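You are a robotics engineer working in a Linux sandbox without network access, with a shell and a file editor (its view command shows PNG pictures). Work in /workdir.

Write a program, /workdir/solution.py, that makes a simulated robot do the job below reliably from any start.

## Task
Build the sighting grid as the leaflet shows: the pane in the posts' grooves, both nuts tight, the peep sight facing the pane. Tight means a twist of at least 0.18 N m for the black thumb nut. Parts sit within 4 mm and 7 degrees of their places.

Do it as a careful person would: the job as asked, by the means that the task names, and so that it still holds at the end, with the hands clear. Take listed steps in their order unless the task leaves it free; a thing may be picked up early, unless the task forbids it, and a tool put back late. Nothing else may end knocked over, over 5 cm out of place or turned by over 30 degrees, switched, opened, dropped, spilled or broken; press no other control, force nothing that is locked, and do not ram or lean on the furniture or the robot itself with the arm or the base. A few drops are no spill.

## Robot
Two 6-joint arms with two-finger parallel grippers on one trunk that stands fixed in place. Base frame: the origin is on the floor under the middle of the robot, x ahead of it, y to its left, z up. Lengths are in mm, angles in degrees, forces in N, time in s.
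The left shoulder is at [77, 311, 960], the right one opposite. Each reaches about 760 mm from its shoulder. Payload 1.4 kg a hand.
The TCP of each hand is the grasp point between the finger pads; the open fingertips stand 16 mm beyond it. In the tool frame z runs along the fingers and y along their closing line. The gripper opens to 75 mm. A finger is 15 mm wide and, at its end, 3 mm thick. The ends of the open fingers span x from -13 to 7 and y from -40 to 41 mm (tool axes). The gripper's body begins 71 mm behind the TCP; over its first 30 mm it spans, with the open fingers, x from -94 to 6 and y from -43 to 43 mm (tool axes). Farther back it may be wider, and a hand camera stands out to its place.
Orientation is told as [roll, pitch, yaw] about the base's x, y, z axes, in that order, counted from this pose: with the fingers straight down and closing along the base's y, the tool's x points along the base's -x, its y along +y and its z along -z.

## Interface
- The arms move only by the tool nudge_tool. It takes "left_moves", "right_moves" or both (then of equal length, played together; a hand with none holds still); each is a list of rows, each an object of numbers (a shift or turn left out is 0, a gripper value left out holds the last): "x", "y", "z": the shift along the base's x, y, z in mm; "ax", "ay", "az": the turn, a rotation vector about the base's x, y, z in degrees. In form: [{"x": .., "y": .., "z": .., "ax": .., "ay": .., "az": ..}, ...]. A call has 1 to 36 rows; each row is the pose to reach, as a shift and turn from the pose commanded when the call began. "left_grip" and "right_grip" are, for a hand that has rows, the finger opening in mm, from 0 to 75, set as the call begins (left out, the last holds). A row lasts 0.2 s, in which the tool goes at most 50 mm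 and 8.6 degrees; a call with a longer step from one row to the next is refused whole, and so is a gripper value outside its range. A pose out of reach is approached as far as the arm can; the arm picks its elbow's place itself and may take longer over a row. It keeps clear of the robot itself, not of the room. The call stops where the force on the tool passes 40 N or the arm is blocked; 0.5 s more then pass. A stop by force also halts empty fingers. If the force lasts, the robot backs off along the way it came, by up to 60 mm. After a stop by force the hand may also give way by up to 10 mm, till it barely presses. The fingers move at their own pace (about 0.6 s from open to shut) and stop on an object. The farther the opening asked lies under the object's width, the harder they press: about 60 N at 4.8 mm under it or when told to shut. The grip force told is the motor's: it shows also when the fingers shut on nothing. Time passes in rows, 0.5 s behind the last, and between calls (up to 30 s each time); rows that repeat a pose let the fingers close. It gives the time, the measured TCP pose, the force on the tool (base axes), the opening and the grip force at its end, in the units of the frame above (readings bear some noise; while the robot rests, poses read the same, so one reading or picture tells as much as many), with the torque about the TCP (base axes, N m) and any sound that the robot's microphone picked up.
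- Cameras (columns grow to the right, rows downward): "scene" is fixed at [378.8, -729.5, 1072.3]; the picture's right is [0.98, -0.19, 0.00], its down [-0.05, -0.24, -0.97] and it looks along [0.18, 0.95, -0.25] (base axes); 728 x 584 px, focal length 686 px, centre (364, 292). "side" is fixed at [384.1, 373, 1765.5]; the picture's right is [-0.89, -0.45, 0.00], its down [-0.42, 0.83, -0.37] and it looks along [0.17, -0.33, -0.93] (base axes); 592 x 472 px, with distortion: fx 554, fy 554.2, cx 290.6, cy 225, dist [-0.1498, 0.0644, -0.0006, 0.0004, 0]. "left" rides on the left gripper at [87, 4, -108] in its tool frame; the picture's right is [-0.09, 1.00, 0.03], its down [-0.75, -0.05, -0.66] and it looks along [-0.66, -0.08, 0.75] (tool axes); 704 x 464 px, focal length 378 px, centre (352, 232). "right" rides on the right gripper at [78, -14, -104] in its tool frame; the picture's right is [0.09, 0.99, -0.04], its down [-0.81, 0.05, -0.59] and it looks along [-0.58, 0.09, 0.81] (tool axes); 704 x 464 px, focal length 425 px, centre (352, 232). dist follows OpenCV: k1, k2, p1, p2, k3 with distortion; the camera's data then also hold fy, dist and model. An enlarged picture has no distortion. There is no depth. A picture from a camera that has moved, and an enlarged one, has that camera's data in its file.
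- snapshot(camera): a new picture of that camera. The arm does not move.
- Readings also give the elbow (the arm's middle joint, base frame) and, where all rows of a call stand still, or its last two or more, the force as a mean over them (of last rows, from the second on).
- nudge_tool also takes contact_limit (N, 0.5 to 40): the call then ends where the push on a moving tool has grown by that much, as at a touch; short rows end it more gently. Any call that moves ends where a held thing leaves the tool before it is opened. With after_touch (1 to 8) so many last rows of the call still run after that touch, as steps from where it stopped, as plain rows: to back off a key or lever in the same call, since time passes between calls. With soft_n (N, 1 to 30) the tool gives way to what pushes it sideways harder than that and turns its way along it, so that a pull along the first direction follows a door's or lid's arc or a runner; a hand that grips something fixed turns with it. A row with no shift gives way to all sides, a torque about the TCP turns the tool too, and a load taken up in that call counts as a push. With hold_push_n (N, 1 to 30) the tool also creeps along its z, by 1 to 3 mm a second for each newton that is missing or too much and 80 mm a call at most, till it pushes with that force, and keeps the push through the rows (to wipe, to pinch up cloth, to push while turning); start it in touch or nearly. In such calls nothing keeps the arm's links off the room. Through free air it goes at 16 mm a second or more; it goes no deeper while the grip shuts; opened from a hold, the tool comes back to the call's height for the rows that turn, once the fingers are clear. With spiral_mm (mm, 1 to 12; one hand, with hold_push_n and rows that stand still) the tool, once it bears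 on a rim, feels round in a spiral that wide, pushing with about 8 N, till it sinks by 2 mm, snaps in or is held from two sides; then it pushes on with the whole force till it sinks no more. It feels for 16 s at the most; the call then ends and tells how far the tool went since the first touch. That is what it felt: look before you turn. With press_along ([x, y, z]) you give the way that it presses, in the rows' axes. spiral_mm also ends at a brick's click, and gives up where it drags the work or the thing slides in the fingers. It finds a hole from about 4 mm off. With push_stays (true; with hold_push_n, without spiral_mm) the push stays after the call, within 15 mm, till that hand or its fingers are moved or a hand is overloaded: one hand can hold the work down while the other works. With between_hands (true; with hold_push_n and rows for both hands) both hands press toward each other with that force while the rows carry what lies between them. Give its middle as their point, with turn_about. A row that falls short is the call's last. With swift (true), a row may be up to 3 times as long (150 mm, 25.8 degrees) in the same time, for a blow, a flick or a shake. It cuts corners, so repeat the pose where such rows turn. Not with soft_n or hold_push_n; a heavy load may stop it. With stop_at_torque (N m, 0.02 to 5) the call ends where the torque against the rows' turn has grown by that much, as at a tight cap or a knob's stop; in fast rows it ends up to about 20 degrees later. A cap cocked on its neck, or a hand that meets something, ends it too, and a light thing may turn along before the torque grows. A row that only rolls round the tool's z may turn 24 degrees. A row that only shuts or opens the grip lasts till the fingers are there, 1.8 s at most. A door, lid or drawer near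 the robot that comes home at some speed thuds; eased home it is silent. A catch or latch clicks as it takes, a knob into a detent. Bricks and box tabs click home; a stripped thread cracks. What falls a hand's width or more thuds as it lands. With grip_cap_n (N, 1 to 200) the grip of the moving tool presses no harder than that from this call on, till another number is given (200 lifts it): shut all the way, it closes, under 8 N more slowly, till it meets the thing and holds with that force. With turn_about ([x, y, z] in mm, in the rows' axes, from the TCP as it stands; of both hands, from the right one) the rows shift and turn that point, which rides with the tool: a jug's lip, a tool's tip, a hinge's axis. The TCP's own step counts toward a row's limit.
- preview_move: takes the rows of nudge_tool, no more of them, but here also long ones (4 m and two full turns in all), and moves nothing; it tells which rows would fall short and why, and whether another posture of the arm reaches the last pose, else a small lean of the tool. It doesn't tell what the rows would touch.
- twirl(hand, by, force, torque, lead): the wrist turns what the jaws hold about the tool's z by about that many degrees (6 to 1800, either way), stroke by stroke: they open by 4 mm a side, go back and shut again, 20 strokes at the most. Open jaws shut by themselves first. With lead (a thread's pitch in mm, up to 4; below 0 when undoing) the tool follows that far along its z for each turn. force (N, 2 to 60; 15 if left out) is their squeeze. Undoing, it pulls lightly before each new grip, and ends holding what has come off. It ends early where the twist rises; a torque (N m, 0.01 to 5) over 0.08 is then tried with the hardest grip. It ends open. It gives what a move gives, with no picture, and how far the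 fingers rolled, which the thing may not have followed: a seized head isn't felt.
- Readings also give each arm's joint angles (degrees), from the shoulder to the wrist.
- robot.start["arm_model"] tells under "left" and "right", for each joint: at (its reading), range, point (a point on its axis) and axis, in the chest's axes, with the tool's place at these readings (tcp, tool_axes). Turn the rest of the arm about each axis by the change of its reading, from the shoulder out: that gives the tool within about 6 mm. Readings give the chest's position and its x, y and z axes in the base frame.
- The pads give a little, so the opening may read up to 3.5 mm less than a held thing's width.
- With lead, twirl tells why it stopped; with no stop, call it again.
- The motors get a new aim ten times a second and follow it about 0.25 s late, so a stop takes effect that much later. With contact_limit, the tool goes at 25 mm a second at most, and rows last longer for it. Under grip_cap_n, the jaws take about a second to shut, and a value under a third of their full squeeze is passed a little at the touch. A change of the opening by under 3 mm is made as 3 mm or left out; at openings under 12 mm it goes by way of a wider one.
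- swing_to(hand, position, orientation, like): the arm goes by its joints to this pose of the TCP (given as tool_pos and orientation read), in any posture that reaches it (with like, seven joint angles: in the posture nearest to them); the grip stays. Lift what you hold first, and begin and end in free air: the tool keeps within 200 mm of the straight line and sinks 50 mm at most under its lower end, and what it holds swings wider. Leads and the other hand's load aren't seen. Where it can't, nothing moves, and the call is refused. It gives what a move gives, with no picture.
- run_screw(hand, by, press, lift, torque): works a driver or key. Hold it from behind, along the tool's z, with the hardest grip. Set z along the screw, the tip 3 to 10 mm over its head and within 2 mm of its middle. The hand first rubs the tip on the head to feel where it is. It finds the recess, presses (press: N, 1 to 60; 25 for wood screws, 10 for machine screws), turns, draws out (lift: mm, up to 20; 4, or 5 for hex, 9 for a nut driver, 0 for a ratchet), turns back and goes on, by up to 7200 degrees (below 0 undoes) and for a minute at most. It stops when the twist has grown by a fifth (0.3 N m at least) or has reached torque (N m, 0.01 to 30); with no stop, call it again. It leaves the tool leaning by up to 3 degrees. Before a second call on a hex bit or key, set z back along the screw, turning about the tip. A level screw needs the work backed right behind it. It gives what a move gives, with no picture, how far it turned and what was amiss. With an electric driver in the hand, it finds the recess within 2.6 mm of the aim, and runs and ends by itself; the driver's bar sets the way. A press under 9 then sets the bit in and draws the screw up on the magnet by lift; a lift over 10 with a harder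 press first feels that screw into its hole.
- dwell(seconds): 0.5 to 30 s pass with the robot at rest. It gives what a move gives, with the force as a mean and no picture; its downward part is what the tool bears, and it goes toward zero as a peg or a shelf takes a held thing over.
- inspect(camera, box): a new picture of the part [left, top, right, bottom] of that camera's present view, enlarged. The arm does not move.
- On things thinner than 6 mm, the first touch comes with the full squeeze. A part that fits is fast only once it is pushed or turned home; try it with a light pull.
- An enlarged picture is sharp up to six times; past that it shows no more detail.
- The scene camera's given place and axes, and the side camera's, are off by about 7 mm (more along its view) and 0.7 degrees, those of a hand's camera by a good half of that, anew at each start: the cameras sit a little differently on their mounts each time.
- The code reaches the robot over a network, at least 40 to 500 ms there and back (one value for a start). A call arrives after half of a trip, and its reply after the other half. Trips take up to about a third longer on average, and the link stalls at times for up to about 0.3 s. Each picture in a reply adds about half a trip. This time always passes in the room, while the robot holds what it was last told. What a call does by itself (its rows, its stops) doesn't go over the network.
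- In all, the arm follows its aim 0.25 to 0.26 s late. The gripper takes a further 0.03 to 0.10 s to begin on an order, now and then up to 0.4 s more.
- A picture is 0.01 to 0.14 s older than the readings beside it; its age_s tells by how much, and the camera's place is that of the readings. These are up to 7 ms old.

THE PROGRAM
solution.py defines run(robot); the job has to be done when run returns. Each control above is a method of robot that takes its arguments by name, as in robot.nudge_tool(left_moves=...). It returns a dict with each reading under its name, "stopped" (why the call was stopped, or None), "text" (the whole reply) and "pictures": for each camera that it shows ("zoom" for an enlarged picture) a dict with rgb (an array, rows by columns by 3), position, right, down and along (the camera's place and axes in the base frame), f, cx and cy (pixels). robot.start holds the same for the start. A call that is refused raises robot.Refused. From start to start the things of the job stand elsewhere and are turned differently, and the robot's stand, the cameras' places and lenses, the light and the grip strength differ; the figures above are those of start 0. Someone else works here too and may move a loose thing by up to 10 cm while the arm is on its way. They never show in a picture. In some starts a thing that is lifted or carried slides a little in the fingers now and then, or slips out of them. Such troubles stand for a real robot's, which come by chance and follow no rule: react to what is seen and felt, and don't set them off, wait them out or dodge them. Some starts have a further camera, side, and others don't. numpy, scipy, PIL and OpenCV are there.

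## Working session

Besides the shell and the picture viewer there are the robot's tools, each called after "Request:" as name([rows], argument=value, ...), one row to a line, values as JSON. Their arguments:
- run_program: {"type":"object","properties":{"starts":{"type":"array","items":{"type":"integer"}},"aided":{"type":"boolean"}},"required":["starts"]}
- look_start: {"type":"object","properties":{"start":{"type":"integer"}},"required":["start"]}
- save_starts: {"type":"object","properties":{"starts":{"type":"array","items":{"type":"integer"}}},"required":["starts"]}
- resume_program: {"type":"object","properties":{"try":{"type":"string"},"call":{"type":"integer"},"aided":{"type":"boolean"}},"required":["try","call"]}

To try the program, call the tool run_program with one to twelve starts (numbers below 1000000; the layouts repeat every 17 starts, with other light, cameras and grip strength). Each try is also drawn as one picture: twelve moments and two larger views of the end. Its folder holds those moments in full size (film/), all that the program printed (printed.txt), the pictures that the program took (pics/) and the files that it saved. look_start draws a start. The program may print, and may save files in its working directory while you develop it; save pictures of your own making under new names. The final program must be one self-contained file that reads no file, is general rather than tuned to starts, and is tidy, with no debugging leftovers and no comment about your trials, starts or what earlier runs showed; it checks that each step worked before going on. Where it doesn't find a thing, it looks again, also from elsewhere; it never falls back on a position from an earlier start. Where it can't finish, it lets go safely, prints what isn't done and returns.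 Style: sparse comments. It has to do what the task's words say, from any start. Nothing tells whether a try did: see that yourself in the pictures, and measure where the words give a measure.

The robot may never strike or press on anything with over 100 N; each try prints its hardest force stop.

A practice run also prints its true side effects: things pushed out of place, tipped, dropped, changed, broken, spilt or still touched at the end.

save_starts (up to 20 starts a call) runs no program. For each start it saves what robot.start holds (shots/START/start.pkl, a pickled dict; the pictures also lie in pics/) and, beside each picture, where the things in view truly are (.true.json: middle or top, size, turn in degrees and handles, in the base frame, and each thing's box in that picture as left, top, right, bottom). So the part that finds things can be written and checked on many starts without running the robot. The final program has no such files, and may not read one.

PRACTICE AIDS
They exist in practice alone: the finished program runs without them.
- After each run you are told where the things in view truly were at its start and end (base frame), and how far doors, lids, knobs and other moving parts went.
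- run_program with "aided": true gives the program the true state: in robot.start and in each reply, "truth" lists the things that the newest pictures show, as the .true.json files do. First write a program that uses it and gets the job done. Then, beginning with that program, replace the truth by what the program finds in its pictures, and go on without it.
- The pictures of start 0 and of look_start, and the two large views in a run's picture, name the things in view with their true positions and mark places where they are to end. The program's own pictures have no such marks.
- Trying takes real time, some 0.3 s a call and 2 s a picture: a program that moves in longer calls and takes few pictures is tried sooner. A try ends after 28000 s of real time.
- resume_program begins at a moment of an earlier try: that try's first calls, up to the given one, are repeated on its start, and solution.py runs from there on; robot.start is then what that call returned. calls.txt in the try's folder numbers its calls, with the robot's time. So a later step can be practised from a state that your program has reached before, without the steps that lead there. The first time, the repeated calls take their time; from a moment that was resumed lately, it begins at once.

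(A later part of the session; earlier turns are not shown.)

```bash
cd /workdir && cat src/75_seats.py src/78_choice.py src/80_work.py
```

```text
class Seat:
    """Where a part can stay. It goes in straight down by depth, with its ends at +-reach along its x."""

    def __init__(self, name, shape, hosts, where, depth=0.0, reach=0.0, play=1.0, standoff=0.0):
        self.name, self.shape, self.hosts, self.where = name, shape, hosts, where
        self.depth, self.reach, self.play, self.standoff = depth, reach, play, standoff

    @property
    def holder(self):
        """What a part in this seat moves with, or None."""
        return self.hosts[0].parent if len(self.hosts) > 1 else next(iter(self.hosts), None)

    def above(self, height):
        """The part's pose when it is this high over the mouth."""
        T = self.where()
        return shifted(T, (self.depth + height) * (T[:3, 2] if self.hosts else UP))

    def short_of(self, T, arm):
        """The pose T, moved toward an arm as far as it takes to be clear of what stands round the mouth."""
        normal = self.where()[:3, 1]
        return shifted(T, normal * self.standoff * np.sign(normal @ (arm.chain.root - T[:3, 3])))

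    def poses(self):
        """All the poses in which the part fills the seat."""
        return self.where() @ upright(0, 0, 0, np.arange(0, 6.28, self.shape.period or np.pi / 6))

    def heights(self, thing):
        """How high the two ends of a part are over the mouth."""
        return apply(inv(self.above(0)) @ thing.T, np.outer((-1, 1), (self.reach, 0, 0)))[:, 2]


def spot(shape, table, T):
    local = inv(table.T) @ T
    return Seat("on the table", shape, [], lambda: table.T @ local)


def shelf(base):
    return Seat("on the base", RAIL, [base], lambda: base.T @ pose((0, -42, BASE_TOP)), reach=POST_X)


def berth(host, index, yaw=0.0):
    shape, local = host.shape.berths[index]
    depth = host.shape.corners[:, 2].max() - local[2, 3]
    return Seat(f"in place {index + 1} of the {host.name}", shape, [host], lambda: host.T @ local @ upright(0, 0, 0, yaw),
                depth, *((8, 1.0) if shape is POST else (65, 0.5)))


def socket(name, shape, base, x, y, yaw=0.0):
    return Seat(name, shape, [base], lambda: base.T @ upright(x, y, BASE_TOP - TENON, yaw), TENON, 8, 0.7)


def post_socket(base, index, quarters=0):
    """A post's seat in the base, turned by so many quarters from where its groove faces inward."""
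    name = f"{'turned wrongly ' if quarters else ''}in socket {index + 1}"
    return socket(name, POST, base, (2 * index - 1) * POST_X, POST_Y, (2 * index + quarters) * np.pi / 2)


def across(posts, mouth, depth):
    """The level pose midway between the posts at a height of theirs, lowered by depth."""
    a, b = (at(post.T, mouth) for post in posts)
    return upright(*((a + b) / 2 - depth * UP), np.arctan2(b[1] - a[1], b[0] - a[0]))


def grooves(posts):
    depth = POST_TOP - TENON
    return Seat("in the grooves", PANE, posts, lambda: across(posts, (9, 0, POST_TOP), depth), depth, 65, 0.35, 28)


def studs(posts):
    depth = STUD_TOP - POST_TOP
    return Seat("on the posts", RAIL, posts, lambda: across(posts, (0, 0, STUD_TOP), depth), depth, POST_X, 0.55)


def stud(post, index):
    """Where a nut rests before it is turned."""
    return Seat(f"on stud {index + 1}", NUT, [post], lambda: post.T @ pose((0, 0, THREAD_TOP)), STUD_TOP - THREAD_TOP, 0, 0.5)


def pin(stem, base):
    def where():
        quarters = np.round(yaw_of(inv(stem.T) @ base.T) / (np.pi / 2))
        return stem.T @ upright(0, 0, STEM_TOP, quarters * np.pi / 2)
    return Seat("on the stem", PEEP, [stem], where, PIN_TOP - STEM_TOP, 4, 0.6)
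class Move:
    """One arm takes a thing with a grasp, leaning its hand if need be, and leaves it in a seat, turned like target."""

    def __init__(self, cost, arm, thing, grip, width, lean, seat, target):
        self.cost, self.arm, self.thing, self.seat = cost, arm, thing, seat
        self.grip, self.width, self.lean = grip, width, lean
        self.turn = inv(seat.where()) @ target

    def above(self, height):
        return self.seat.above(height) @ self.turn


def lift_for(thing):
    return 16 + max(thing.seat.depth if thing.seat else 0, 12)


class Choice:
    """The ways in which the two arms can move one thing, or the arm that holds it can leave it."""

    REGRASP = 2.5
    LEANS = pose(PINCH - np.outer((0, 4, 4), UP), rot(0, np.array([0, 9, -9]) * DEG)) @ pose(-PINCH)

    def __init__(self, world, thing, failed=(), planned=()):
        self.world, self.thing, how = world, thing, HANDLING[thing.shape]
        self.spaces = [Space(world, arm, [thing], True, planned) for arm in world.arms]
        if any(arm.load is thing for arm in world.arms):
            self.grasps, self.leans = inv(thing.local)[None], np.zeros((2, 1), int)
            self.taking = np.array([[0 if arm.load is thing else np.inf] for arm in world.arms])
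            return
        self.grasps, self.own = how.grasps, np.tile(how.costs, (2, 1))
        for move in failed:
            if move.thing is thing:
                apart = norm((self.grasps - move.grip)[:, :3].reshape(-1, 12) / np.tile((0.3, 0.3, 0.3, 30), 3))
                self.own[world.arms.index(move.arm)] += 0.2 + 0.8 * np.exp(-apart ** 2)
        leans = self.LEANS[:1 if thing.seat else None]
        taking = np.array([0.5 * self.costs(thing.T, lift_for(thing), lean) + 2 * (k > 0) for k, lean in enumerate(leans)])
        self.taking, self.leans = taking.min(0) + self.own, taking.argmin(0)

    def costs(self, T, lift, lean=np.eye(4)):
        return np.array([rate(space, self.thing.shape, T, self.grasps @ lean, lift) for space in self.spaces])

    def best(self, ends, leaving):
        """The cheapest move to one of the ends (seat, pose), given the costs of leaving the thing there, or None."""
        total = self.taking + np.reshape(leaving, (-1, *self.taking.shape))
        if not np.isfinite(total).any():
            return None
        end, arm, grip = np.unravel_index(total.argmin(), total.shape)
        return Move(total.min(), self.world.arms[arm], self.thing, self.grasps[grip], HANDLING[self.thing.shape].widths[grip],
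                    self.LEANS[self.leans[arm, grip]], *ends[end])

    def spots(self, rests):
        """Seats on free parts of the table within easy reach."""
        world, shape, seats = self.world, self.thing.shape, []
        cells = ground(AREA, Clutter.CELL, world.table.place[2])
        free = np.minimum(world.clutter.room, self.spaces[0].boxes.distance(cells + 10 * UP))
        for T in (upright(0, 0, 0, yaw) @ rest for rest, period in rests for yaw in np.arange(0, period or 0.1, np.pi / 6)):
            footprint = np.unique(np.round(apply(T, shape.sketch)[:, :2] / Clutter.CELL).astype(int), axis=0)
            room = np.min([np.roll(free, -offset, (0, 1)) for offset in footprint], 0)
            for wish in ((340, 0), (340, 170), (340, -170), (320, 320), (320, -320)):
                cost = np.where(room > 18, norm(cells[..., :2] - wish) + 3 * np.maximum(55 - room, 0), np.inf)
                if cost.min() < 250:
                    seats.append(spot(shape, world.table, shifted(T, cells[np.unravel_index(cost.argmin(), cost.shape)])))
        return seats

    def into(self, seats):
        """The best move straight into one of the seats."""
        ends = [(seat, T) for seat in seats for T in seat.poses()]
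        return self.best(ends, [self.costs(T, seat.depth + 10) for seat, T in ends])

    def toward(self, seat, stopovers):
        """The move into a seat, or the first of several by way of the stopovers or the table if that is much easier."""
        rests = [rest for rest in self.thing.shape.rests if tilt_of(self.thing.T) > 0.5 or tilt_of(rest[0]) < 0.5]
        ends = [(stop, T) for stop in [seat, *stopovers, *self.spots(rests)] for T in stop.poses()]
        final = np.array([stop is seat for stop, _ in ends])[:, None, None]
        there = np.array([self.costs(T, stop.depth + 10) for stop, T in ends])
        leaving = np.where(final, there, np.inf)
        for _ in range(3):
            onward = (0.5 * there + self.own + leaving.min(0)).min((1, 2), keepdims=True)
            leaving = np.where(final, there, 0.5 * there + self.REGRASP + onward)
        return self.best(ends, leaving)
def gazes(eyes, point, rng):
    """Poses of a hand camera, rolled at random, that show a point beyond the fingertips."""
    along = unit(point - eyes)
    right = unit(np.cross(along, UP))
    R = np.stack([right, np.cross(along, right), along], -1)
    return pose(eyes, R @ rot(2, rng.uniform(0, 2 * np.pi, len(eyes))) @ rot(0, -16 * DEG))


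class Worker:
    """Looks at things, takes them and sets them down."""

    def __init__(self, robot):
        self.world = World(robot)
        self.rng = self.world.rng

    def travel(self, arm, q, opening=None):
        if opening is not None and abs(opening - arm.grip) > 1:
            arm.jaws(opening)
        path = Space(self.world, arm).route(q, self.rng)
        if path is None:
            raise Setback(f"the {arm.side} arm finds no free way")
        arm.glide(path)

    def park(self, arm):
        q = np.array([-35 * arm.chain.sense[0], 6, 90, 84, 0, 0]) * DEG
        if norm(arm.q - q) > 5 * DEG:
            self.travel(arm, q)

    def watch(self, arm, point, busy):
        """Points the idle hand's camera at a point, clear of the other arm's postures in busy."""
        world, count = self.world, 3000
        centres, radii = world.other(arm).body(busy, 50)
        taken = np.c_[centres.reshape(-1, 3), np.tile(radii, len(busy))]
        hiding = np.c_[centres[-1], radii + 12]
        eyes = arm.chain.root + self.rng.uniform((60, -260, -60), (450, 260, 220), (count, 3))
        T = np.concatenate([[arm.camera.T], gazes(eyes, point, self.rng)])
        q, cost = strain(arm, T @ inv(arm.camera.local))
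        local, along = at(inv(T), point), unit(point - T[:, :3, 3])
        cost += norm(local) / 200 + 0.3 * norm(q - arm.q) + 1.5 * np.abs(along[:, 1]) + 6 * (along[:, 2] + 0.55) ** 2
        cost[0] -= 1
        good = np.flatnonzero(np.isfinite(cost) & arm.view.holds(arm.view.project(local), 60) & (local[:, 1] < 0))
        space = Space(world, arm)
        sights = np.linspace(point - 45 * along[good], T[good, :3, 3], 50)
        cost[good] += 3 * (space.boxes.distance(sights).min(0) < 15)
        best = np.inf, None
        for i in good[np.argsort(cost[good])]:
            if cost[i] > best[0]:
                break
            centres, radii = arm.body(q[i], 75)
            apart = (cdist(centres, taken[:, :3]) - radii[:, None] - taken[:, 3]).min()
            cost[i] += 4 * behind_balls(T[i, :3, 3], point[None], hiding)[0]
            cost[i] += 2 * behind_balls(world.cameras["scene"].place, point[None], np.c_[centres, radii + 45])[0]
            if cost[i] < best[0] and apart > 70 and space.clearance(q[i:i + 1], 75)[0] > 35:
                best = cost[i], i
        if best[1] is None:
            self.park(arm)
        elif best[1]:
            self.travel(arm, q[best[1]], 75)
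        world.locate(arm.side)

    def pictures_of(self, arm, point, width):
        """What the hand's camera and the fixed ones show round a point."""
        world = self.world
        return [world.snapshot(arm.side), *filter(None, (world.zoom(camera, point, width) for camera in world.fixed))]

    def approach(self, arm, thing, G):
        """Brings the open fingers round a thing, making sure that it is still there."""
        world = self.world
        self.travel(arm, arm.inverse(backed_off(thing.T @ G, 50))[0], HANDLING[thing.shape].opening)
        picture = world.locate(arm.side)
        world.fit([picture], *arm.fingers.values())
        self.see_at_hand(arm, picture, thing)
        arm.slide(backed_off(thing.T @ G, 22))
        arm.slide(backed_off(thing.T @ G, 1))
        self.see_at_hand(arm, world.snapshot(arm.side), thing)
        goal = thing.T @ G
        arm.inch(goal, PINCH, axes_of(goal).T / spread((2, 1, 2), 2)[:, None], 6)
        trace("at grasp", axes_of(goal).T @ arm.error(goal, PINCH) / U6)

    def see_at_hand(self, arm, picture, thing):
        if self.world.fit([picture], thing) < 0.3:
            self.expect(self.pictures_of(arm, thing.middle, 50 + 2 * thing.shape.radius), thing)

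    def expect(self, pictures, thing):
        if self.world.fit(pictures, thing) < 0.3:
            raise Setback(f"the {thing.name} is not where it was")

    def pick(self, move):
        world, arm, thing = self.world, move.arm, move.thing
        self.approach(arm, thing, move.grip @ move.lean)
        arm.jaws(0, HANDLING[thing.shape].force)
        trace("opening", arm.opening, arm.reply[arm.side + "_gripper_force"])
        if not -4 < arm.opening - move.width < 2.5:
            raise Setback(f"the fingers missed the {thing.name}")
        thing.attach(arm.tool)
        arm.load, arm.lost = thing, False
        arm.slide(shifted(arm.T, lift_for(thing) * UP), 6)
        thing.loosen(spread((1.5, 2, 1.5), (6, 2.5, 4)), arm.T @ pose(PINCH))
        thing.confine(arm.tool, arm.T @ inv(move.grip), spread((9, 0.3, 9), (0.6, 9, 0.6)), arm.T @ pose(PINCH))
        pictures = self.pictures_of(arm, thing.middle - 15 * UP, 60 + 2 * thing.shape.radius)
        self.see_load(arm, pictures)
        trace("in hand", step_between(pose(PINCH), thing.local @ move.grip @ pose(PINCH)) / U6, arm.opening)
        for host in thing.seat.hosts if thing.seat else ():
            self.unsettle(host, by=5)
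            world.fit(pictures, host)
        thing.seat = None

    def see_load(self, arm, pictures):
        """Finds how the fingers hold their load, which may have slid."""
        world, thing = self.world, arm.load
        before, best = world.belief.state(), (0.2, None)
        for slide, doubt in ((0.5, 0), (4, 0.08), (9, 0.08)):
            thing.loosen(spread((slide, 0.3, slide), (0.7, 1.5 * slide, 0.7)), arm.T @ pose(PINCH))
            world.fit(pictures, thing)
            score = world.agreement(pictures, thing) - doubt
            trace(" load", slide, round(score, 2))
            if score > best[0]:
                best = score, world.belief.state()
            world.belief.restore(before)
            if score > 0.48:
                break
        if not best[1]:
            raise Setback(f"the {thing.name} isn't seen in the fingers")
        world.belief.restore(best[1])

    def goal(self, arm, seat, height):
        """The tool's pose that holds its load this high over a seat's mouth."""
        T, period = seat.above(height), seat.shape.period
        turn = yaw_of(inv(T) @ arm.load.T)
        return T @ upright(0, 0, 0, turn - wrap(turn, period) if period else turn) @ inv(arm.load.local)

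    def see_seat(self, arm, seat):
        """Takes pictures of a seat's mouth with all cameras, and fits what the seat is in."""
        world, mouth = self.world, seat.above(5)
        ends = [at(mouth, (x, 0, 0)) for x in ((-seat.reach, seat.reach) if seat.reach > 30 else (0,))]
        pictures = self.pictures_of(arm, mouth[:3, 3], 70 + 1.6 * seat.reach)
        pictures += filter(None, (world.zoom(world.other(arm).side, end, 80) for end in ends))
        for host in seat.hosts:
            if world.fit(pictures, host) < 0.3:
                self.unsettle(host, by=3)
                self.expect(pictures, host)
        return pictures

    def aim(self, arm, seat):
        """Brings the load onto the arc along which the shoulder alone lowers it into the mouth."""
        thing, tip = arm.load, arm.load.local[:3, 3]
        rows = [np.eye(6)[3:] / (2 * DEG)]
        for x in (-seat.reach, seat.reach):
            end = at(thing.T, (x, 0, 0))
            way, skew = arm.joints.jacobian(end)[:3, 1], np.eye(3)
            skew[:2, 2] = -way[:2] / way[2]
            rows.append(skew @ lever(end - thing.place)[:3] / np.sqrt(2) / np.array([[seat.play], [seat.play], [2.2]]))
        weights, goal = np.vstack(rows), self.goal(arm, seat, 0)
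        swing = arm.joints.jacobian(goal[:3, 3])[:, 1]
        goal = moved(goal, swing * 3.0 / swing[2])
        aimed = norm(weights @ arm.error(goal, tip)) < 1.25
        trace(" aim", norm(weights @ arm.error(goal, tip)), arm.error(goal, tip) / U6, "doubt", thing.doubt(seat.hosts[0], thing.place) / U6)
        if not aimed:
            arm.inch(goal, tip, weights)
        return aimed

    def lower(self, arm, seat):
        """Lets the shoulder sink until the load is in the mouth or rests on its rim."""
        for _ in range(4):
            height = seat.heights(arm.load).max()
            trace(" lower", seat.heights(arm.load), arm.error(self.goal(arm, seat, 0), arm.load.local[:3, 3]) / U6)
            if height < -1.5:
                return
            arm.pulse(np.eye(6)[1] * (height + 2.5) / -arm.joints.jacobian(arm.load.place)[2, 1], free=False)

    def insert(self, arm, seat):
        thing = arm.load
        self.see_load(arm, self.see_seat(arm, seat))
        if seat.standoff:
            arm.slide(seat.short_of(self.goal(arm, seat, 10), arm), 6)
            arm.slide(self.goal(arm, seat, 10), 5)
        arm.slide(self.goal(arm, seat, 5), 6)
        for _ in range(5):
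            for _ in range(4):
                self.see_load(arm, self.see_seat(arm, seat))
                if self.aim(arm, seat):
                    break
            self.lower(arm, seat)
            arm.slide(self.goal(arm, seat, -8), 3)
            trace(" entered", seat.heights(thing))
            self.unsettle(*seat.hosts)
            self.see_load(arm, self.see_seat(arm, seat))
            trace(" seen", seat.heights(thing), step_between(self.goal(arm, seat, 0) @ thing.local, thing.T) / U6)
            if seat.heights(thing).max() < -2.5:
                return
            arm.slide(self.goal(arm, seat, 5), 6)
            self.unsettle(*seat.hosts)
        raise Setback(f"the {thing.name} doesn't go {seat.name}")

    def unsettle(self, *things, by=1):
        """Allows for what a touch may have done to things."""
        for thing in things:
            if thing.parent is self.world.table:
                thing.loosen(by * spread((1, 1, 0), (0, 0, 0.5)))
            else:
                thing.loosen(by * spread((0.3, 0.3, 0.1), (0.8, 0.8, 1.5)))
                self.unsettle(thing.parent, by=by)

    def push_home(self, arm, seat):
        for _ in range(3):
            arm.slide(self.goal(arm, seat, -seat.depth - 2), 8)
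            trace(" home", seat.heights(arm.load) + seat.depth, arm.error(self.goal(arm, seat, -seat.depth), arm.load.local[:3, 3]) / U6)
            if seat.heights(arm.load).max() < 1.5 - seat.depth:
                return

    def release(self, arm):
        thing, arm.load = arm.load, None
        thing.attach(self.world.table)
        arm.jaws(HANDLING[thing.shape].opening)
        arm.slide(backed_off(arm.T, 50))

    def deliver(self, move):
        """Takes the load to its seat, lets go and checks that it is home."""
        world, arm, thing, seat = self.world, move.arm, move.thing, move.seat
        self.travel(arm, arm.inverse(seat.short_of(move.above(18), arm) @ inv(thing.local))[0])
        picture = world.locate(arm.side)
        try:
            if seat.depth:
                self.insert(arm, seat)
            else:
                self.see_load(arm, [picture])
        except Setback:
            arm.slide(shifted(arm.T, (15 - seat.heights(thing).min()) * UP), 6)
            arm.slide(seat.short_of(arm.T, arm), 6)
            raise
        self.push_home(arm, seat)
        thing.seat = seat if seat.hosts else None
        home = self.goal(arm, seat, -seat.depth) @ thing.local
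        poses = [home, shifted(home, thing.place - home[:3, 3])]
        self.release(arm)
        thing.assume(seat.holder or world.table, home, np.zeros(6))
        self.unsettle(*seat.hosts)
        deviation = spread(0.5, (0.6, 0.6, 2)) if seat.depth else spread((3, 3, 0), (0, 0, 4))
        if not world.choose(self.see_seat(arm, seat), thing, poses, deviation, 0.3, 0.5, seat.holder):
            raise Setback(f"the {thing.name} isn't seen {seat.name}")
        trace("RESULT", thing.name, step_between(home, thing.T) / U6, seat.heights(thing) + seat.depth)
        if seat.depth and seat.heights(thing).max() > 2.5 - seat.depth:
            thing.seat = Seat("stuck " + seat.name, seat.shape, seat.hosts, seat.where, seat.depth)
            raise Setback(f"the {thing.name} is {thing.seat.name}")

    def carry(self, move):
        arm, taken, left = move.arm, move.thing.T @ move.grip, move.above(-move.seat.depth) @ move.grip
        trace("=====", move.thing.name, move.seat.name, arm.side, round(move.cost, 1), "tilt", int(np.arctan2(-left[2, 0], -left[2, 2]) / DEG), "clock", arm.reply["clock"])
        busy = np.array([taken, backed_off(taken, 50), left, move.above(20) @ move.grip, backed_off(left, 50)])
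        self.watch(self.world.other(arm), move.above(0)[:3, 3], arm.inverse(busy)[0])
        if not arm.load:
            self.pick(move)
        self.deliver(move)
```

```bash
cd /workdir && cat src/85_screw.py src/90_job.py exp/dbg.py exp/e17.py
```

```text
class Screwing:
    """Runs a thumb nut down its stud in strokes of a tilted hand, and tightens it."""

    STEP = 5 * DEG
    TWIST = 0.25
    SEATED = POST_TOP + RAIL_HEIGHT - STUD_TOP

    def __init__(self, worker, nut):
        self.worker, self.world, self.nut, self.post = worker, worker.world, nut, nut.seat.hosts[0]
        ways = [self.stroke(arm, tilt * DEG) for arm in self.world.arms for tilt in range(0, 51, 5)]
        _, self.arm, self.grasps = max(ways, key=lambda way: way[0])
        if len(self.grasps) < 6:
            raise Setback(f"no hand has room to turn the {nut.name}")

    def stroke(self, arm, tilt):
        """The best unbroken clockwise run of grasps with this tilt, and its merit."""
        grasps = np.array([grasp(0, 4.5, -azimuth, tilt) for azimuth in np.arange(0, 3.5 * np.pi, self.STEP)])
        q, cost = strain(arm, shifted(self.nut.T, np.outer((2, -7), UP))[:, None] @ grasps)
        space, cost = Space(self.world, arm, [self.nut, self.post], True), cost.max(0)
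        cost[space.clearance(q[1], 48) < 1.5] = np.inf
        best = 0.0, arm, []
        for limit in (1.8, 2.4, 3.5, 6):
            runs, count = ndimage.label(cost < limit)
            for run in (grasps[runs == k + 1][1:-1] for k in range(count)):
                best = max(best, (len(run) * np.cos(tilt / 1.5) / (2 + limit), arm, run), key=lambda way: way[0])
        return best

    def path(self, rise):
        return self.arm.inverse(upright(*self.nut.place + rise * UP, yaw_of(self.nut.T)) @ self.grasps)[0]

    @property
    def gap(self):
        return self.nut.seat.heights(self.nut)[0] - self.SEATED

    def look(self):
        self.nut.loosen(spread((0.1, 0.1, 0.6), (0.2, 0.2, 0)))
        self.worker.unsettle(self.post)
        pictures = [self.world.snapshot(self.arm.side)]
        self.world.fit(pictures, self.nut, self.post, *(thing for thing in self.world.things if thing.shape in (RAIL, BASE)))
        if self.world.agreement(pictures, self.nut) < 0.2:
            raise Setback(f"the {self.nut.name} is not where it was")

    def turn(self):
        """Makes one stroke, and tells whether the twist rose."""
        try:
            self.arm.glide(self.path(-0.5)[1:], turn=7.5, wait=5, settle=0, stop_at_torque=0.15, **self.arm.gripping(0, 20))
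        except Stopped as stop:
            trace(stop)
            return True
        return False

    def go_back(self, first):
        path = self.path(1)
        here = norm(path - self.arm.q).argmin()
        way = path[np.linspace(here, first, abs(here - first) + 1).round().astype(int)]
        self.arm.glide(way, 40, 13, wait=3, settle=1, swift=True, **self.arm.gripping(48))
        self.look()

    def tighten(self, first):
        """Turns on slowly with a firm grip, bearing down to hold the base, and tells whether the twist was reached."""
        arm = self.arm
        arm.jaws(0, 50)
        if not 22 < arm.opening < 28:
            raise Setback(f"the fingers missed the {self.nut.name}")
        before = arm.T
        try:
            arm.glide(self.path(0)[first + 1:first + 4], turn=0.6, wait=3, press=9, stop_at_torque=self.TWIST)
        except Stopped as stop:
            trace(" twist", stop, step_between(before, arm.T) / U6)
            return "torque" in str(stop)
        trace(" no twist", step_between(before, arm.T) / U6)
        return False

    def run(self):
        worker, arm = self.worker, self.arm
        trace("===== screw", arm.side, "tilt", int(np.arccos(-self.grasps[0][2, 2]) / DEG + .5), "arc", len(self.grasps) * 5, "clock", arm.reply["clock"])
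        worker.park(self.world.other(arm))
        worker.travel(arm, self.path(30)[0], 48)
        self.world.locate(arm.side)
        arm.slide(arm.forward(self.path(0)[0]))
        for _ in range(int(10 * 2 * np.pi / (self.STEP * (len(self.grasps) - 1)))):
            resisted = self.turn()
            trace(" stroke", resisted, round(self.gap, 1), arm.opening, arm.reply[arm.side + "_ft_torque"])
            if self.gap < (2.5 if resisted else 0.3):
                self.go_back(len(self.grasps) // 3)
                if self.tighten(len(self.grasps) // 3):
                    arm.jaws(48)
                    arm.slide(backed_off(arm.T, 50))
                    return
            self.go_back(0)
        raise Setback(f"the {self.nut.name} doesn't get tight")
TOUR = np.array([(30, 5, 90, 70, -15, -5), (40, -5, 90, 80, 0, 55), (30, 20, 78, 85, 0, 0),
                 (20, 5, 90, 70, -15, -80), (-15, 0, 95, 80, -10, -60), (-25, -5, 95, 70, 0, -100)]) * DEG
PARTS = (("post", POST), ("post", POST), ("pane", PANE), ("rail", RAIL), ("nut", NUT), ("nut", NUT),
         ("stem", STEM), ("peep sight", PEEP))


class Job(Worker):
    """Follows the leaflet, and takes stock anew whenever a step goes wrong."""

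    def __init__(self, robot):
        super().__init__(robot)
        self.base, self.holder, self.stand, *self.parts = (
            Thing(name, shape, self.world.table)
            for name, shape in (("base", BASE), ("post holder", HOLDER), ("pane holder", STAND), *PARTS))
        self.failed, self.tight, self.move = [], [], None

    def occupant(self, seat):
        return next((part for part in self.world.things if part.seat and part.seat.name == seat.name), None)

    def seats(self):
        """The seats in the leaflet's order. Each may be asked for once those before it are filled."""
        sockets = [post_socket(self.base, index) for index in (0, 1)]
        yield from sockets
        posts = [self.occupant(seat) for seat in sockets]
        yield from (grooves(posts), studs(posts), stud(posts[0], 0), stud(posts[1], 1))
        foot = socket("in the base", STEM, self.base, 0, STEM_Y)
        yield foot
        yield pin(self.occupant(foot), self.base)

    def free_berths(self, shape):
        berths = [berth(host, index) for host in self.world.things for index in range(len(host.shape.berths))]
        return [seat for seat in berths if seat.shape is shape and not self.occupant(seat)]

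    def tour(self, variation):
        """Takes pictures of the whole table."""
        world = self.world
        for arm in world.arms:
            with contextlib.suppress(Setback):
                self.park(arm)
        pictures = [world.snapshot(camera) for camera in world.fixed]
        for arm in (arm for arm in world.arms if not arm.load):
            for stop in TOUR + variation * DEG * self.rng.uniform((-15, 0, -15, -25, -20, -20), (15, 15, 0, 0, 20, 20), TOUR.shape):
                with contextlib.suppress(Setback):
                    self.travel(arm, stop * arm.chain.sense[[0, 1, 1, 1, 0, 0]], 75)
                    pictures.append(world.snapshot(arm.side))
        return pictures

    def survey(self):
        """Finds everything that is not where it was believed to be."""
        world, everything = self.world, [self.base, self.stand, self.holder, *self.parts]
        for variation in (0, 1, 1):
            finder, start = Finder(world, self.tour(variation)), world.belief.state()
            if world.things:
                finder.register()
            elif not finder.first(self.base):
                continue
            for thing in [thing for thing in world.resting if not finder.confirms(thing)]:
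                world.forget(thing)
            for group in (everything[:7], everything[7:]):
                lost = [thing for thing in group if thing not in world.things]
                if [thing for thing in lost if self.search(finder, thing)]:
                    finder.start_afresh(start)
            world.clutter = Clutter(world, finder.views())
            trace("SURVEY", [thing.name for thing in everything if thing not in world.things], truth_check(world))
            if all(thing in world.things for thing in everything):
                return

    def search(self, finder, thing):
        world = self.world
        seats = [thing.seat] + [move.seat for move in self.failed[-1:] if move.thing is thing] + self.free_berths(thing.shape)
        seats = [seat for seat in seats if seat and seat.hosts and all(host in world.things for host in seat.hosts)]
        if finder.among(thing, seats):
            if thing.seat.hosts[0] is self.holder:
                world.turn_right(finder.pictures, thing, 4)
        elif thing.shape.rests and finder.find(thing):
            thing.seat = None
            if thing is self.base:
                world.turn_right(finder.pictures, thing, 2)
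        return thing in world.things

    def in_the_way(self):
        """A move that takes a loose part from where the finished frame would shut it in, or None."""
        frame = self.base.T, np.array([-88, 36, 0]), np.array([88, 60, 165])
        for part in self.parts:
            if part in self.world.resting and not part.seat:
                now = Choice(self.world, part, self.failed)
                if Choice(self.world, part, self.failed, [frame]).taking.min() > now.taking.min() + 1:
                    move = now.into([shelf(self.base)] * (part.shape is RAIL)) or now.into(now.spots(part.shape.rests[:1]))
                    if move:
                        return move
        return None

    def put_away(self, thing):
        """The best move that rids a hand of its load."""
        choice = Choice(self.world, thing)
        return choice.into(self.free_berths(thing.shape)) or choice.into(choice.spots(thing.shape.rests))

    def move_on(self, thing, seat):
        """What to do with a thing that is still in the hand: by turns, try its seat again or put it away."""
        again = Choice(self.world, thing).into([seat]) if thing.shape is seat.shape else None
        if again and sum(move.thing is thing for move in self.failed) % 2:
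            return again
        return self.put_away(thing) or again

    def move_toward(self, seat):
        placed = [self.occupant(earlier) for earlier in itertools.takewhile(lambda s: s.name != seat.name, self.seats())]
        choices = [Choice(self.world, part, self.failed) for part in self.world.things
                   if part.shape is seat.shape and part not in placed]
        moves = [choice.into([seat]) for choice in choices]
        if not any(move and move.cost < 5 for move in moves):
            stopovers = [post_socket(self.base, len(placed), quarters) for quarters in (1, 2, 3) if seat.shape is POST]
            moves = [choice.toward(seat, stopovers) for choice in choices]
        return min(filter(None, moves), key=lambda move: move.cost, default=None)

    def next_move(self, seat, first):
        for arm in self.world.arms:
            if arm.load:
                return self.move_on(arm.load, seat)
        return (first and self.in_the_way()) or self.move_toward(seat)

    def advance(self):
        """Does the next thing that has to be done, and tells whether there was one."""
        if self.base not in self.world.things:
            raise Setback("the base is not found")
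        for number, seat in enumerate(self.seats()):
            part = self.occupant(seat)
            if not part:
                self.move = self.next_move(seat, number == 0)
                if not self.move:
                    raise Setback(f"the part that goes {seat.name} is not within reach")
                self.carry(self.move)
                self.move = None
                return True
            if part.shape is NUT and part not in self.tight:
                Screwing(self, part).run()
                self.tight.append(part)
                return True
        return False

    def withdraw(self):
        """Backs the empty hands off the work."""
        for arm in self.world.arms:
            if arm.load and (arm.lost or arm.opening < HANDLING[arm.load.shape].widths[0] - 5):
                arm.load.attach(self.world.table)
                self.world.forget(arm.load)
                arm.load = None
            with contextlib.suppress(Setback):
                if not arm.load:
                    arm.jaws(min(arm.opening + 22, 75) if arm.grip < 20 else arm.grip)
                if Space(self.world, arm).clearance(arm.q[None], arm.opening)[0] < 12:
                    arm.slide(backed_off(arm.T, 40))

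    def build(self):
        for arm in self.world.arms:
            self.world.fit([arm.view], *arm.fingers.values())
        for _ in range(SETBACKS):
            try:
                self.survey()
                if not self.advance():
                    return True
                while self.advance():
                    pass
            except Setback as setback:
                print(f"Setback: {setback}")
                trace("SETBACK", setback)
                self.failed += filter(None, [self.move])
                self.move = None
                self.withdraw()
        return False


SETBACKS = 4


def run(robot):
    job = Job(robot)
    print("Done" if job.build() else "Not done", job.world.arms[1].reply["clock"])
import pickle, time, os, types
np.set_printoptions(precision=2, suppress=True, linewidth=200)
U6 = spread(1, 1)
DBG = dict(n=0, draw=True, dump=True, seen={}, t0=time.time(), log=None)
def trace(*a):
    if DBG['log'] is None: DBG['log'] = open('trace.txt', 'w')
    print('%5.0f' % (time.time()-DBG['t0']), *a, file=DBG['log'], flush=True)
class Dump(pickle.Pickler):
    def persistent_id(self, o):
        if isinstance(o, (type, Shape)):
            for k, v in list(globals().items())+[('FINGERS[%d]' % s, f) for s, f in FINGERS.items()]:
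                if v is o: return k
        if o is DBG.get('robot') and o is not None: return 'None'
        if isinstance(o, Clutter):
            if not hasattr(o, 'saved') or not os.path.exists(DBG['dir']+o.saved):
                o.saved = 'c%04d' % DBG['n']; pickle.dump(o.__dict__, open(DBG['dir']+o.saved, 'wb'))
            return 'load_clutter(where+"%s")' % o.saved
        if isinstance(o, Picture):
            if not hasattr(o, 'saved'):
                DBG['p'] = DBG.get('p', 0)+1; o.saved = 'p%04d' % DBG['p']
                pickle.dump({k: v for k, v in o.__dict__.items() if k in ('camera', 'f', 'centre', 'rgb', 'bend', 'size', 'told', 'stances')}, open(DBG['dir']+o.saved, 'wb'))
            return 'load_picture(where+"%s")' % o.saved
    def reducer_override(self, o):
        if isinstance(o, types.FunctionType) and '<locals>' in o.__qualname__:
            return Closure, (o.__qualname__.split('.')[0], dict(zip(o.__code__.co_freevars, (c.cell_contents for c in o.__closure__))))
        return NotImplemented
class Closure:
    def __new__(cls, outer, cells):
        code = [c for c in globals()[outer].__code__.co_consts if isinstance(c, types.CodeType)][0]
        return types.FunctionType(code, globals(), None, None, tuple(types.CellType(cells[k]) for k in code.co_freevars))
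def load_clutter(f):
    p = Clutter.__new__(Clutter); p.__dict__.update(pickle.load(open(f, 'rb'))); return p
def load_picture(f):
    p = Picture.__new__(Picture); p.__dict__.update(pickle.load(open(f, 'rb'))); return p
def load_dump(where, name):
    class L(pickle.Unpickler):
        def persistent_load(self, k): return eval(k, globals(), dict(where=where))
    return L(open(where+name, 'rb')).load()
def dump(name, w, *rest):
    if w.robot is None: return
    import os
    DBG['robot'] = w.robot; DBG['dir'] = 'dump/'; os.makedirs('dump', exist_ok=True)
    with open('dump/'+name, 'wb') as f: Dump(f).dump((w, *rest))
def _evidence(self, width, f=Outline.evidence):
    DBG['seen'][id(self)] = self; return f(self, width)
def _fit(world, pictures, *things, f=World.fit, **k):
    DBG['n'] += 1; DBG['seen'] = {}; T0 = things[0].T if things else None
    if DBG['dump']: dump('fit%03d' % DBG['n'], world, pictures, things)
    r = f(world, pictures, *things, **k); outlines = list(DBG['seen'].values())
    if not things: return r
    if len(things) > 3: trace('  fit', DBG['n'], 'all', pictures[0].camera, ' '.join('%s %.2f' % (o.thing.name[-4:], o.quality) for o in outlines))
    else: trace('  fit', DBG['n'], things[0].name[-5:], ' '.join('%s:%d/%.2f' % (o.picture.camera[:2], len(o), o.quality) for o in outlines), (step_between(T0, things[0].T)/U6).round(1))
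    for o in outlines if DBG['draw'] else ():
        p = o.picture
        if not hasattr(p, 'drawn'): p.drawn = p.rgb[..., ::-1].copy(); p.file = 'fit%03d_%s_%d.jpg' % (DBG['n'], p.camera, pictures.index(p))
        for u, v in o.pixels: cv2.circle(p.drawn, (int(u*16), int(v*16)), 12, (255, 0, 255), -1, 16, 4)
        if world.robot: cv2.imwrite(p.file, p.drawn)
    return r
def _glide(a, path, speed=28., *r, f=Arm.glide, **k):
    q0 = a.q; f(a, path, speed, *r, **k)
    with open('glides.pkl', 'ab') as h: pickle.dump((a.side, q0, np.array(path), a.q, speed, a.drag.copy(), a.joints.weight(a.q)), h)
def _read(a, r, f=Arm.read):
    x = [l for l in r.get('text', '').split('\n') if l and not l.startswith(('left_', 'right_', 'chest', 'clock', 'right joints', 'left joints'))]
    if x and r is not getattr(a, 'reply', r): trace('TEXT', x)
    f(a, r)
Outline.evidence, World.fit, Arm.glide, Arm.read = _evidence, _fit, _glide, _read
KIND={'grid frame base':BASE,'grooved post':POST,'grid pane':PANE,'top rail':RAIL,'sight stem':STEM,'peep sight':PEEP,'black thumb nut':NUT,'post holder':HOLDER,'pane holder':STAND}
def truth_check(world):
    tr = DBG.get('truth'); B = [t for t in world.things if t.shape is BASE]
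    if not tr or not B: return ''
    x = [x for x in tr if KIND.get(x['name']) is BASE][-1]; M = upright(*x['centre'], x['yaw']*DEG)@inv(upright(*B[0].middle, yaw_of(B[0].T)))
    return 'base %d/%d ' % (norm(B[0].middle-x['centre']), yaw_of(M)/DEG)+' '.join('%.0f' % min([norm(at(M, t.middle)-x['centre']) for x in tr if KIND.get(x['name']) is t.shape]+[999]) for t in world.things)
def _snapshot(world, camera):
    r = world.robot.snapshot(camera=camera)
    for x in r.get('truth', ()):
        tr = DBG.setdefault('truth', [])
        if x['name'] in KIND and not any(y['name'] == x['name'] and norm(np.subtract(x['centre'], y['centre'])) < 1.5 for y in tr):
            tr.append(x); print(DBG['n'], r['clock'] if 'clock' in r else '', x['name'], x['centre'], x['yaw'], x['tilt'], file=open('truth.txt', 'a'))
    return Picture(camera, r['pictures'][camera], world.stances)
World.snapshot = _snapshot
def _advance(job, f=Job.advance):
    DBG['step'] = DBG.get('step', 0)+1; trace('STEP', DBG['step'], 'clock', max(a.reply['clock'] for a in job.world.arms)); dump('step%d' % DBG['step'], job.world, job); return f(job)
def _free(job, f=Job.withdraw):
    DBG['free'] = DBG.get('free', 0)+1; trace('FREE', DBG['free'], 'clock', max(a.reply['clock'] for a in job.world.arms)); dump('free%d' % DBG['free'], job.world, job); return f(job)
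Job.advance, Job.withdraw = _advance, _free
def resumed(robot, where, name):
    w, job = load_dump(where+'dump/', name); w.robot = robot
    for a in w.arms: a.robot = robot
    return job
def run(robot):
    w, pics, things = load_dump('/workdir/runs/033_start1/dump/', 'fit236'); w.robot = robot
    for a in w.arms: a.robot = robot
    DBG['dump'] = False
    W = Worker.__new__(Worker); W.world, W.rng = w, w.rng
    S = Screwing(W, things[0]); a = S.arm; S.look(); k0 = len(S.grasps)//3
    def truth(): return [(x['name'][-4:], x['yaw']) for x in robot.snapshot(camera=a.side)['truth'] if KIND.get(x['name']) in (NUT, POST, BASE) and (x['centre'][1] > 30 or 'base' in x['name'])]
    for force in (50, 200):
        a.jaws(0, force); T0 = a.T; p = S.path(0); d = (p[k0+2]-p[k0])/10; c0 = a.command.copy(); trace('grip', a.reply[a.side+'_gripper_force'], a.opening, truth())
        for k in (1, 2, 3, 4, 5, 6, 8, 10, 10):
            a.play([c0+d*k+a.pressing(9)]*2); trace(k, a.reply[a.side+'_ft_torque'], a.reply[a.side+'_ft_force'], (step_between(T0, a.T)/U6).round(1), truth())
        S.go_back(k0)
    for turn in (1, 2, 3):
        a.jaws(0, 200); T0 = a.T
        try: a.glide(S.path(0)[k0+1:k0+4], turn=turn, wait=3, press=9, stop_at_torque=.25)
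        except Stopped as e: pass
        trace('turn', turn, (step_between(T0, a.T)/U6).round(1), truth()); S.go_back(k0)
```

```bash
cd /workdir && cat runs/034*/trace.txt | cut -c1-220; ls runs | tail -20; du -sh runs; df -h . | tail -1; free -m; cat t.sh off.py ed.py; cat tmp/p5.py
```

```text
  507   fit 1 all left nut 0.50 post 0.57 rail 0.58
  510 grip 50.2 24.6 [('base', -97.0), ('post', -100.0), (' nut', 44.0)]
  513 1 [-0.05, -0.22, 0.11] [-4.1, 1.7, 4.3] [-0.7 -0.6 -0.  -0.   0.2 -0.2] [('base', -97.0), ('post', -100.0), (' nut', 43.0)]
  515 2 [-0.04, -0.2, 0.2] [-4.1, 1.6, 4.4] [-0.9 -0.8 -0.2  0.1  0.3 -0.5] [('base', -97.0), ('post', -100.0), (' nut', 43.0)]
  518 3 [-0.01, -0.23, 0.31] [-4.9, 1.9, 4.7] [-0.8 -1.3 -0.3  0.3  0.4 -1.3] [('base', -97.0), ('post', -101.0), (' nut', 42.0)]
  520 4 [-0.04, -0.33, 0.32] [-6.5, 2.1, 3.5] [-0.5 -2.  -0.2  0.5  0.7 -2. ] [('base', -97.0), ('post', -101.0), (' nut', 41.0)]
  523 5 [-0.07, -0.35, 0.34] [-6.7, 1.9, 4.2] [-0.5 -2.3 -0.3  0.8  1.  -3. ] [('base', -97.0), ('post', -101.0), (' nut', 40.0)]
  526 6 [-0.24, -0.33, 0.33] [-5.5, 1.5, 4.8] [-0.3 -2.3 -0.3  0.9  1.2 -4. ] [('base', -97.0), ('post', -101.0), (' nut', 39.0)]
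  529 8 [-0.24, -0.39, 0.38] [-5.9, 1.3, 4.2] [ 0.4 -2.1 -0.3  1.2  1.9 -5.7] [('base', -97.0), ('post', -101.0), (' nut', 37.0)]
  532 10 [-0.36, -0.33, 0.41] [-6.1, 2.4, 4.4] [ 0.7 -1.6 -0.3  1.4  2.6 -7.7] [('base', -97.0), ('post', -101.0), (' nut', 35.0)]
  534 10 [-0.33, -0.35, 0.36] [-6.6, 2.9, 4.3] [ 0.4 -1.6 -0.4  1.5  2.7 -8. ] [('base', -97.0), ('post', -101.0), (' nut', 35.0)]
  540   fit 2 all left nut 0.41 post 0.35 base 0.86 rail 0.38
  542 grip 49.9 24.6 [('base', -97.0), ('post', -100.0), (' nut', 36.0)]
  546 1 [-0.05, -0.1, 0.1] [-3.1, 0.0, 5.7] [ 0.2  0.1 -0.2  0.1 -0.1 -0.1] [('base', -97.0), ('post', -100.0), (' nut', 36.0)]
  549 2 [-0.08, -0.08, 0.21] [-7.1, 0.9, 3.8] [-0.1  0.1 -0.3  0.2 -0.1 -0.6] [('base', -97.0), ('post', -100.0), (' nut', 36.0)]
  551 3 [-0.1, -0.07, 0.26] [-8.0, 1.6, 4.2] [ 0.4  0.1 -0.4  0.3 -0.  -1.2] [('base', -97.0), ('post', -100.0), (' nut', 35.0)]
  554 4 [0.03, -0.09, 0.3] [-7.4, 0.9, 5.3] [ 0.4  0.5 -0.5  0.2 -0.1 -2.1] [('base', -97.0), ('post', -101.0), (' nut', 35.0)]
  557 5 [-0.07, -0.1, 0.34] [-7.2, 0.7, 4.4] [ 1.   0.4 -0.4  0.5  0.  -2.6] [('base', -97.0), ('post', -101.0), (' nut', 34.0)]
  560 6 [-0.02, -0.13, 0.4] [-7.8, -0.1, 4.1] [ 1.   0.6 -0.4  0.5 -0.  -3.5] [('base', -97.0), ('post', -101.0), (' nut', 34.0)]
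  563 8 [0.01, -0.13, 0.42] [-7.0, 0.5, 4.6] [ 1.1  0.8 -0.5  0.5  0.  -5.4] [('base', -97.0), ('post', -101.0), (' nut', 32.0)]
  567 10 [0.03, -0.1, 0.42] [-7.4, 0.5, 4.6] [ 1.4  1.  -0.6  0.6 -0.1 -7.2] [('base', -97.0), ('post', -101.0), (' nut', 30.0)]
  570 10 [0.03, -0.08, 0.38] [-7.4, 0.8, 4.7] [ 1.2  0.9 -0.6  0.6 -0.1 -7.5] [('base', -97.0), ('post', -101.0), (' nut', 30.0)]
  574   fit 3 all left nut 0.48 post 0.44 base 0.84 rail 0.43
  588 turn 1 [  1.6   1.1  -0.6   0.2   0.8 -12.4] [('base', -97.0), ('post', -101.0), (' nut', 25.0)]
  591   fit 4 all left nut 0.51 post 0.36 base 0.85 rail 0.48
  605 turn 2 [  1.1   0.4  -1.    0.    0.8 -14. ] [('base', -97.0), ('post', -101.0), (' nut', 24.0)]
  608   fit 5 all left nut 0.49 post 0.35 base 0.87 rail 0.43
  616 turn 3 [  0.8  -0.8  -0.9  -1.    1.1 -13.4] [('base', -97.0), ('post', -101.0), (' nut', 23.0)]
  619   fit 6 all left nut 0.52 post 0.41 base 0.80 rail 0.47
030_start8
030_start9
031_start12
031_start13
031_start14
031_start15
031_start16
032_start1
032_start12
032_start2
032_start8
033_start1
033_start12
033_start14
033_start2
033_start4
033_start5
033_start6
033_start7
034_start1
8.8G	runs
/dev/vda        252G   11G   71G  14% /
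               total        used        free      shared  buff/cache   available
Mem:            3984         369        3573          13         291        3615
Swap:              0           0           0
#!/bin/bash
# t.sh run start [from-pattern [to-pattern [grep]]]
cat /workdir/runs/0$1_start$2/trace.txt | awk -v a="${3:-.}" -v b="${4:-NEVER}" '$0~a{f=1} f{print} f&&$0~b{exit}' | sed 's/^ *[0-9]* //; s/  */ /g; s/\[ /[/g; s/ \]/]/g; s/-0\. /0 /g; s/\. / /g' | grep -E -- "${5:-.}" | cut -c1-150
exec(open('/workdir/lib.py').read()); exec(open('/workdir/exp/dbg.py').read())
from tl import *
import sys
DBG['log']=sys.stdout; DBG['dump']=False
def ld(run,start,n):
    return load_dump('/workdir/runs/%03d_start%d/dump/'%(run,start),'fit%03d'%n if isinstance(n,int) else n)
class R: pass
def survey(i):
    s,out=pickle.load(open(glob.glob(f'/workdir/runs/*_start{i}/survey.pkl')[0],'rb'))
    r=R(); r.start=s; tr=s['truth']+sum((o[3] for o in out),[])
    return r,out,list({(t['name'],tuple(np.round(np.array(t['centre'])/8))):t for t in tr}.values())
def stance(w,o):
    for a,(reply,cmd) in zip(w.arms,o[2]): a.command=cmd; a.read(dict(reply,text=''))
    return Picture(o[0],o[1])
def sub(f,a,b):
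    import glob
    f=glob.glob('/workdir/src/%s*'%f)[0] if f.isdigit() else f
    s=open(f).read(); assert s.count(a)==1,(f,s.count(a),a); open(f,'w').write(s.replace(a,b))
def put(f,name,new):
    """replace the def/class called name (at new's indentation) by new; new='' with name 'indent|name' deletes"""
    import glob,re
    f=glob.glob('/workdir/src/%s*'%f)[0] if f.isdigit() else f
    s=open(f).read(); m=list(re.finditer(r'^( *)(def|class) %s\b'%name,s,re.M)); assert len(m)==1,(f,name,len(m)); m=m[0]
    e=re.compile(r'\n+(?= {0,%d}\S)|\n*\Z'%len(m.group(1))).search(s,m.end())
    new=new.strip('\n')
    open(f,'w').write(s[:m.start()]+new+s[e.start():] if new else s[:m.start()].rstrip('\n')+s[e.start():])
from off import *
DBG['draw']=False; DBG['log']=open('/dev/null','w')
def job_of(i,fresh=False):
    f='tmp/w/%d_'%i
    if fresh or not os.path.exists(f+'job'):
        r,out,tr=survey(i); J=Job(r); w=J.world; w.robot=None; DBG['truth']=tr
        for a in w.arms: a.robot=None; w.fit([a.view],*a.fingers.values())
        def tour(v):
            pics=[]
            for o in out: p=stance(w,o); p.stances=w.stances; pics.append(p)
            return pics
        J.tour=tour; J.survey(); del J.tour; print(i,len(w.things),truth_check(w))
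        DBG['dir']=f; DBG['robot']=None
        with open(f+'job','wb') as h: Dump(h).dump((w,J))
    return load_dump(f,'job')[1]
def sim(J):
    w=J.world; out=[]
    def carry(m):
        Q=m.above(-m.seat.depth); T=Q@m.grip
        out.append('%s%s %.1f%s%d%s'%(m.thing.name[:4],'' if m.seat.hosts and 'wrong' not in m.seat.name else '>',m.cost,m.arm.side[0],np.arctan2(-T[2,0],-T[2,2])/DEG+.5,'L' if m.lean[1,1]<1 else ''))
        w.put(m.thing,Q,np.zeros(6),m.seat.holder); m.thing.seat=m.seat if m.seat.hosts else None
    def run(s): out.append('S%s%d/%d'%(s.arm.side[0],np.arccos(-s.grasps[0][2,2])/DEG+.5,len(s.grasps)*5))
    J.carry=carry; Screwing.run=run
    try:
        while J.advance() and len(out)<20: pass
    except Setback as e: out.append('***'+str(e))
    return ' '.join(out)
```

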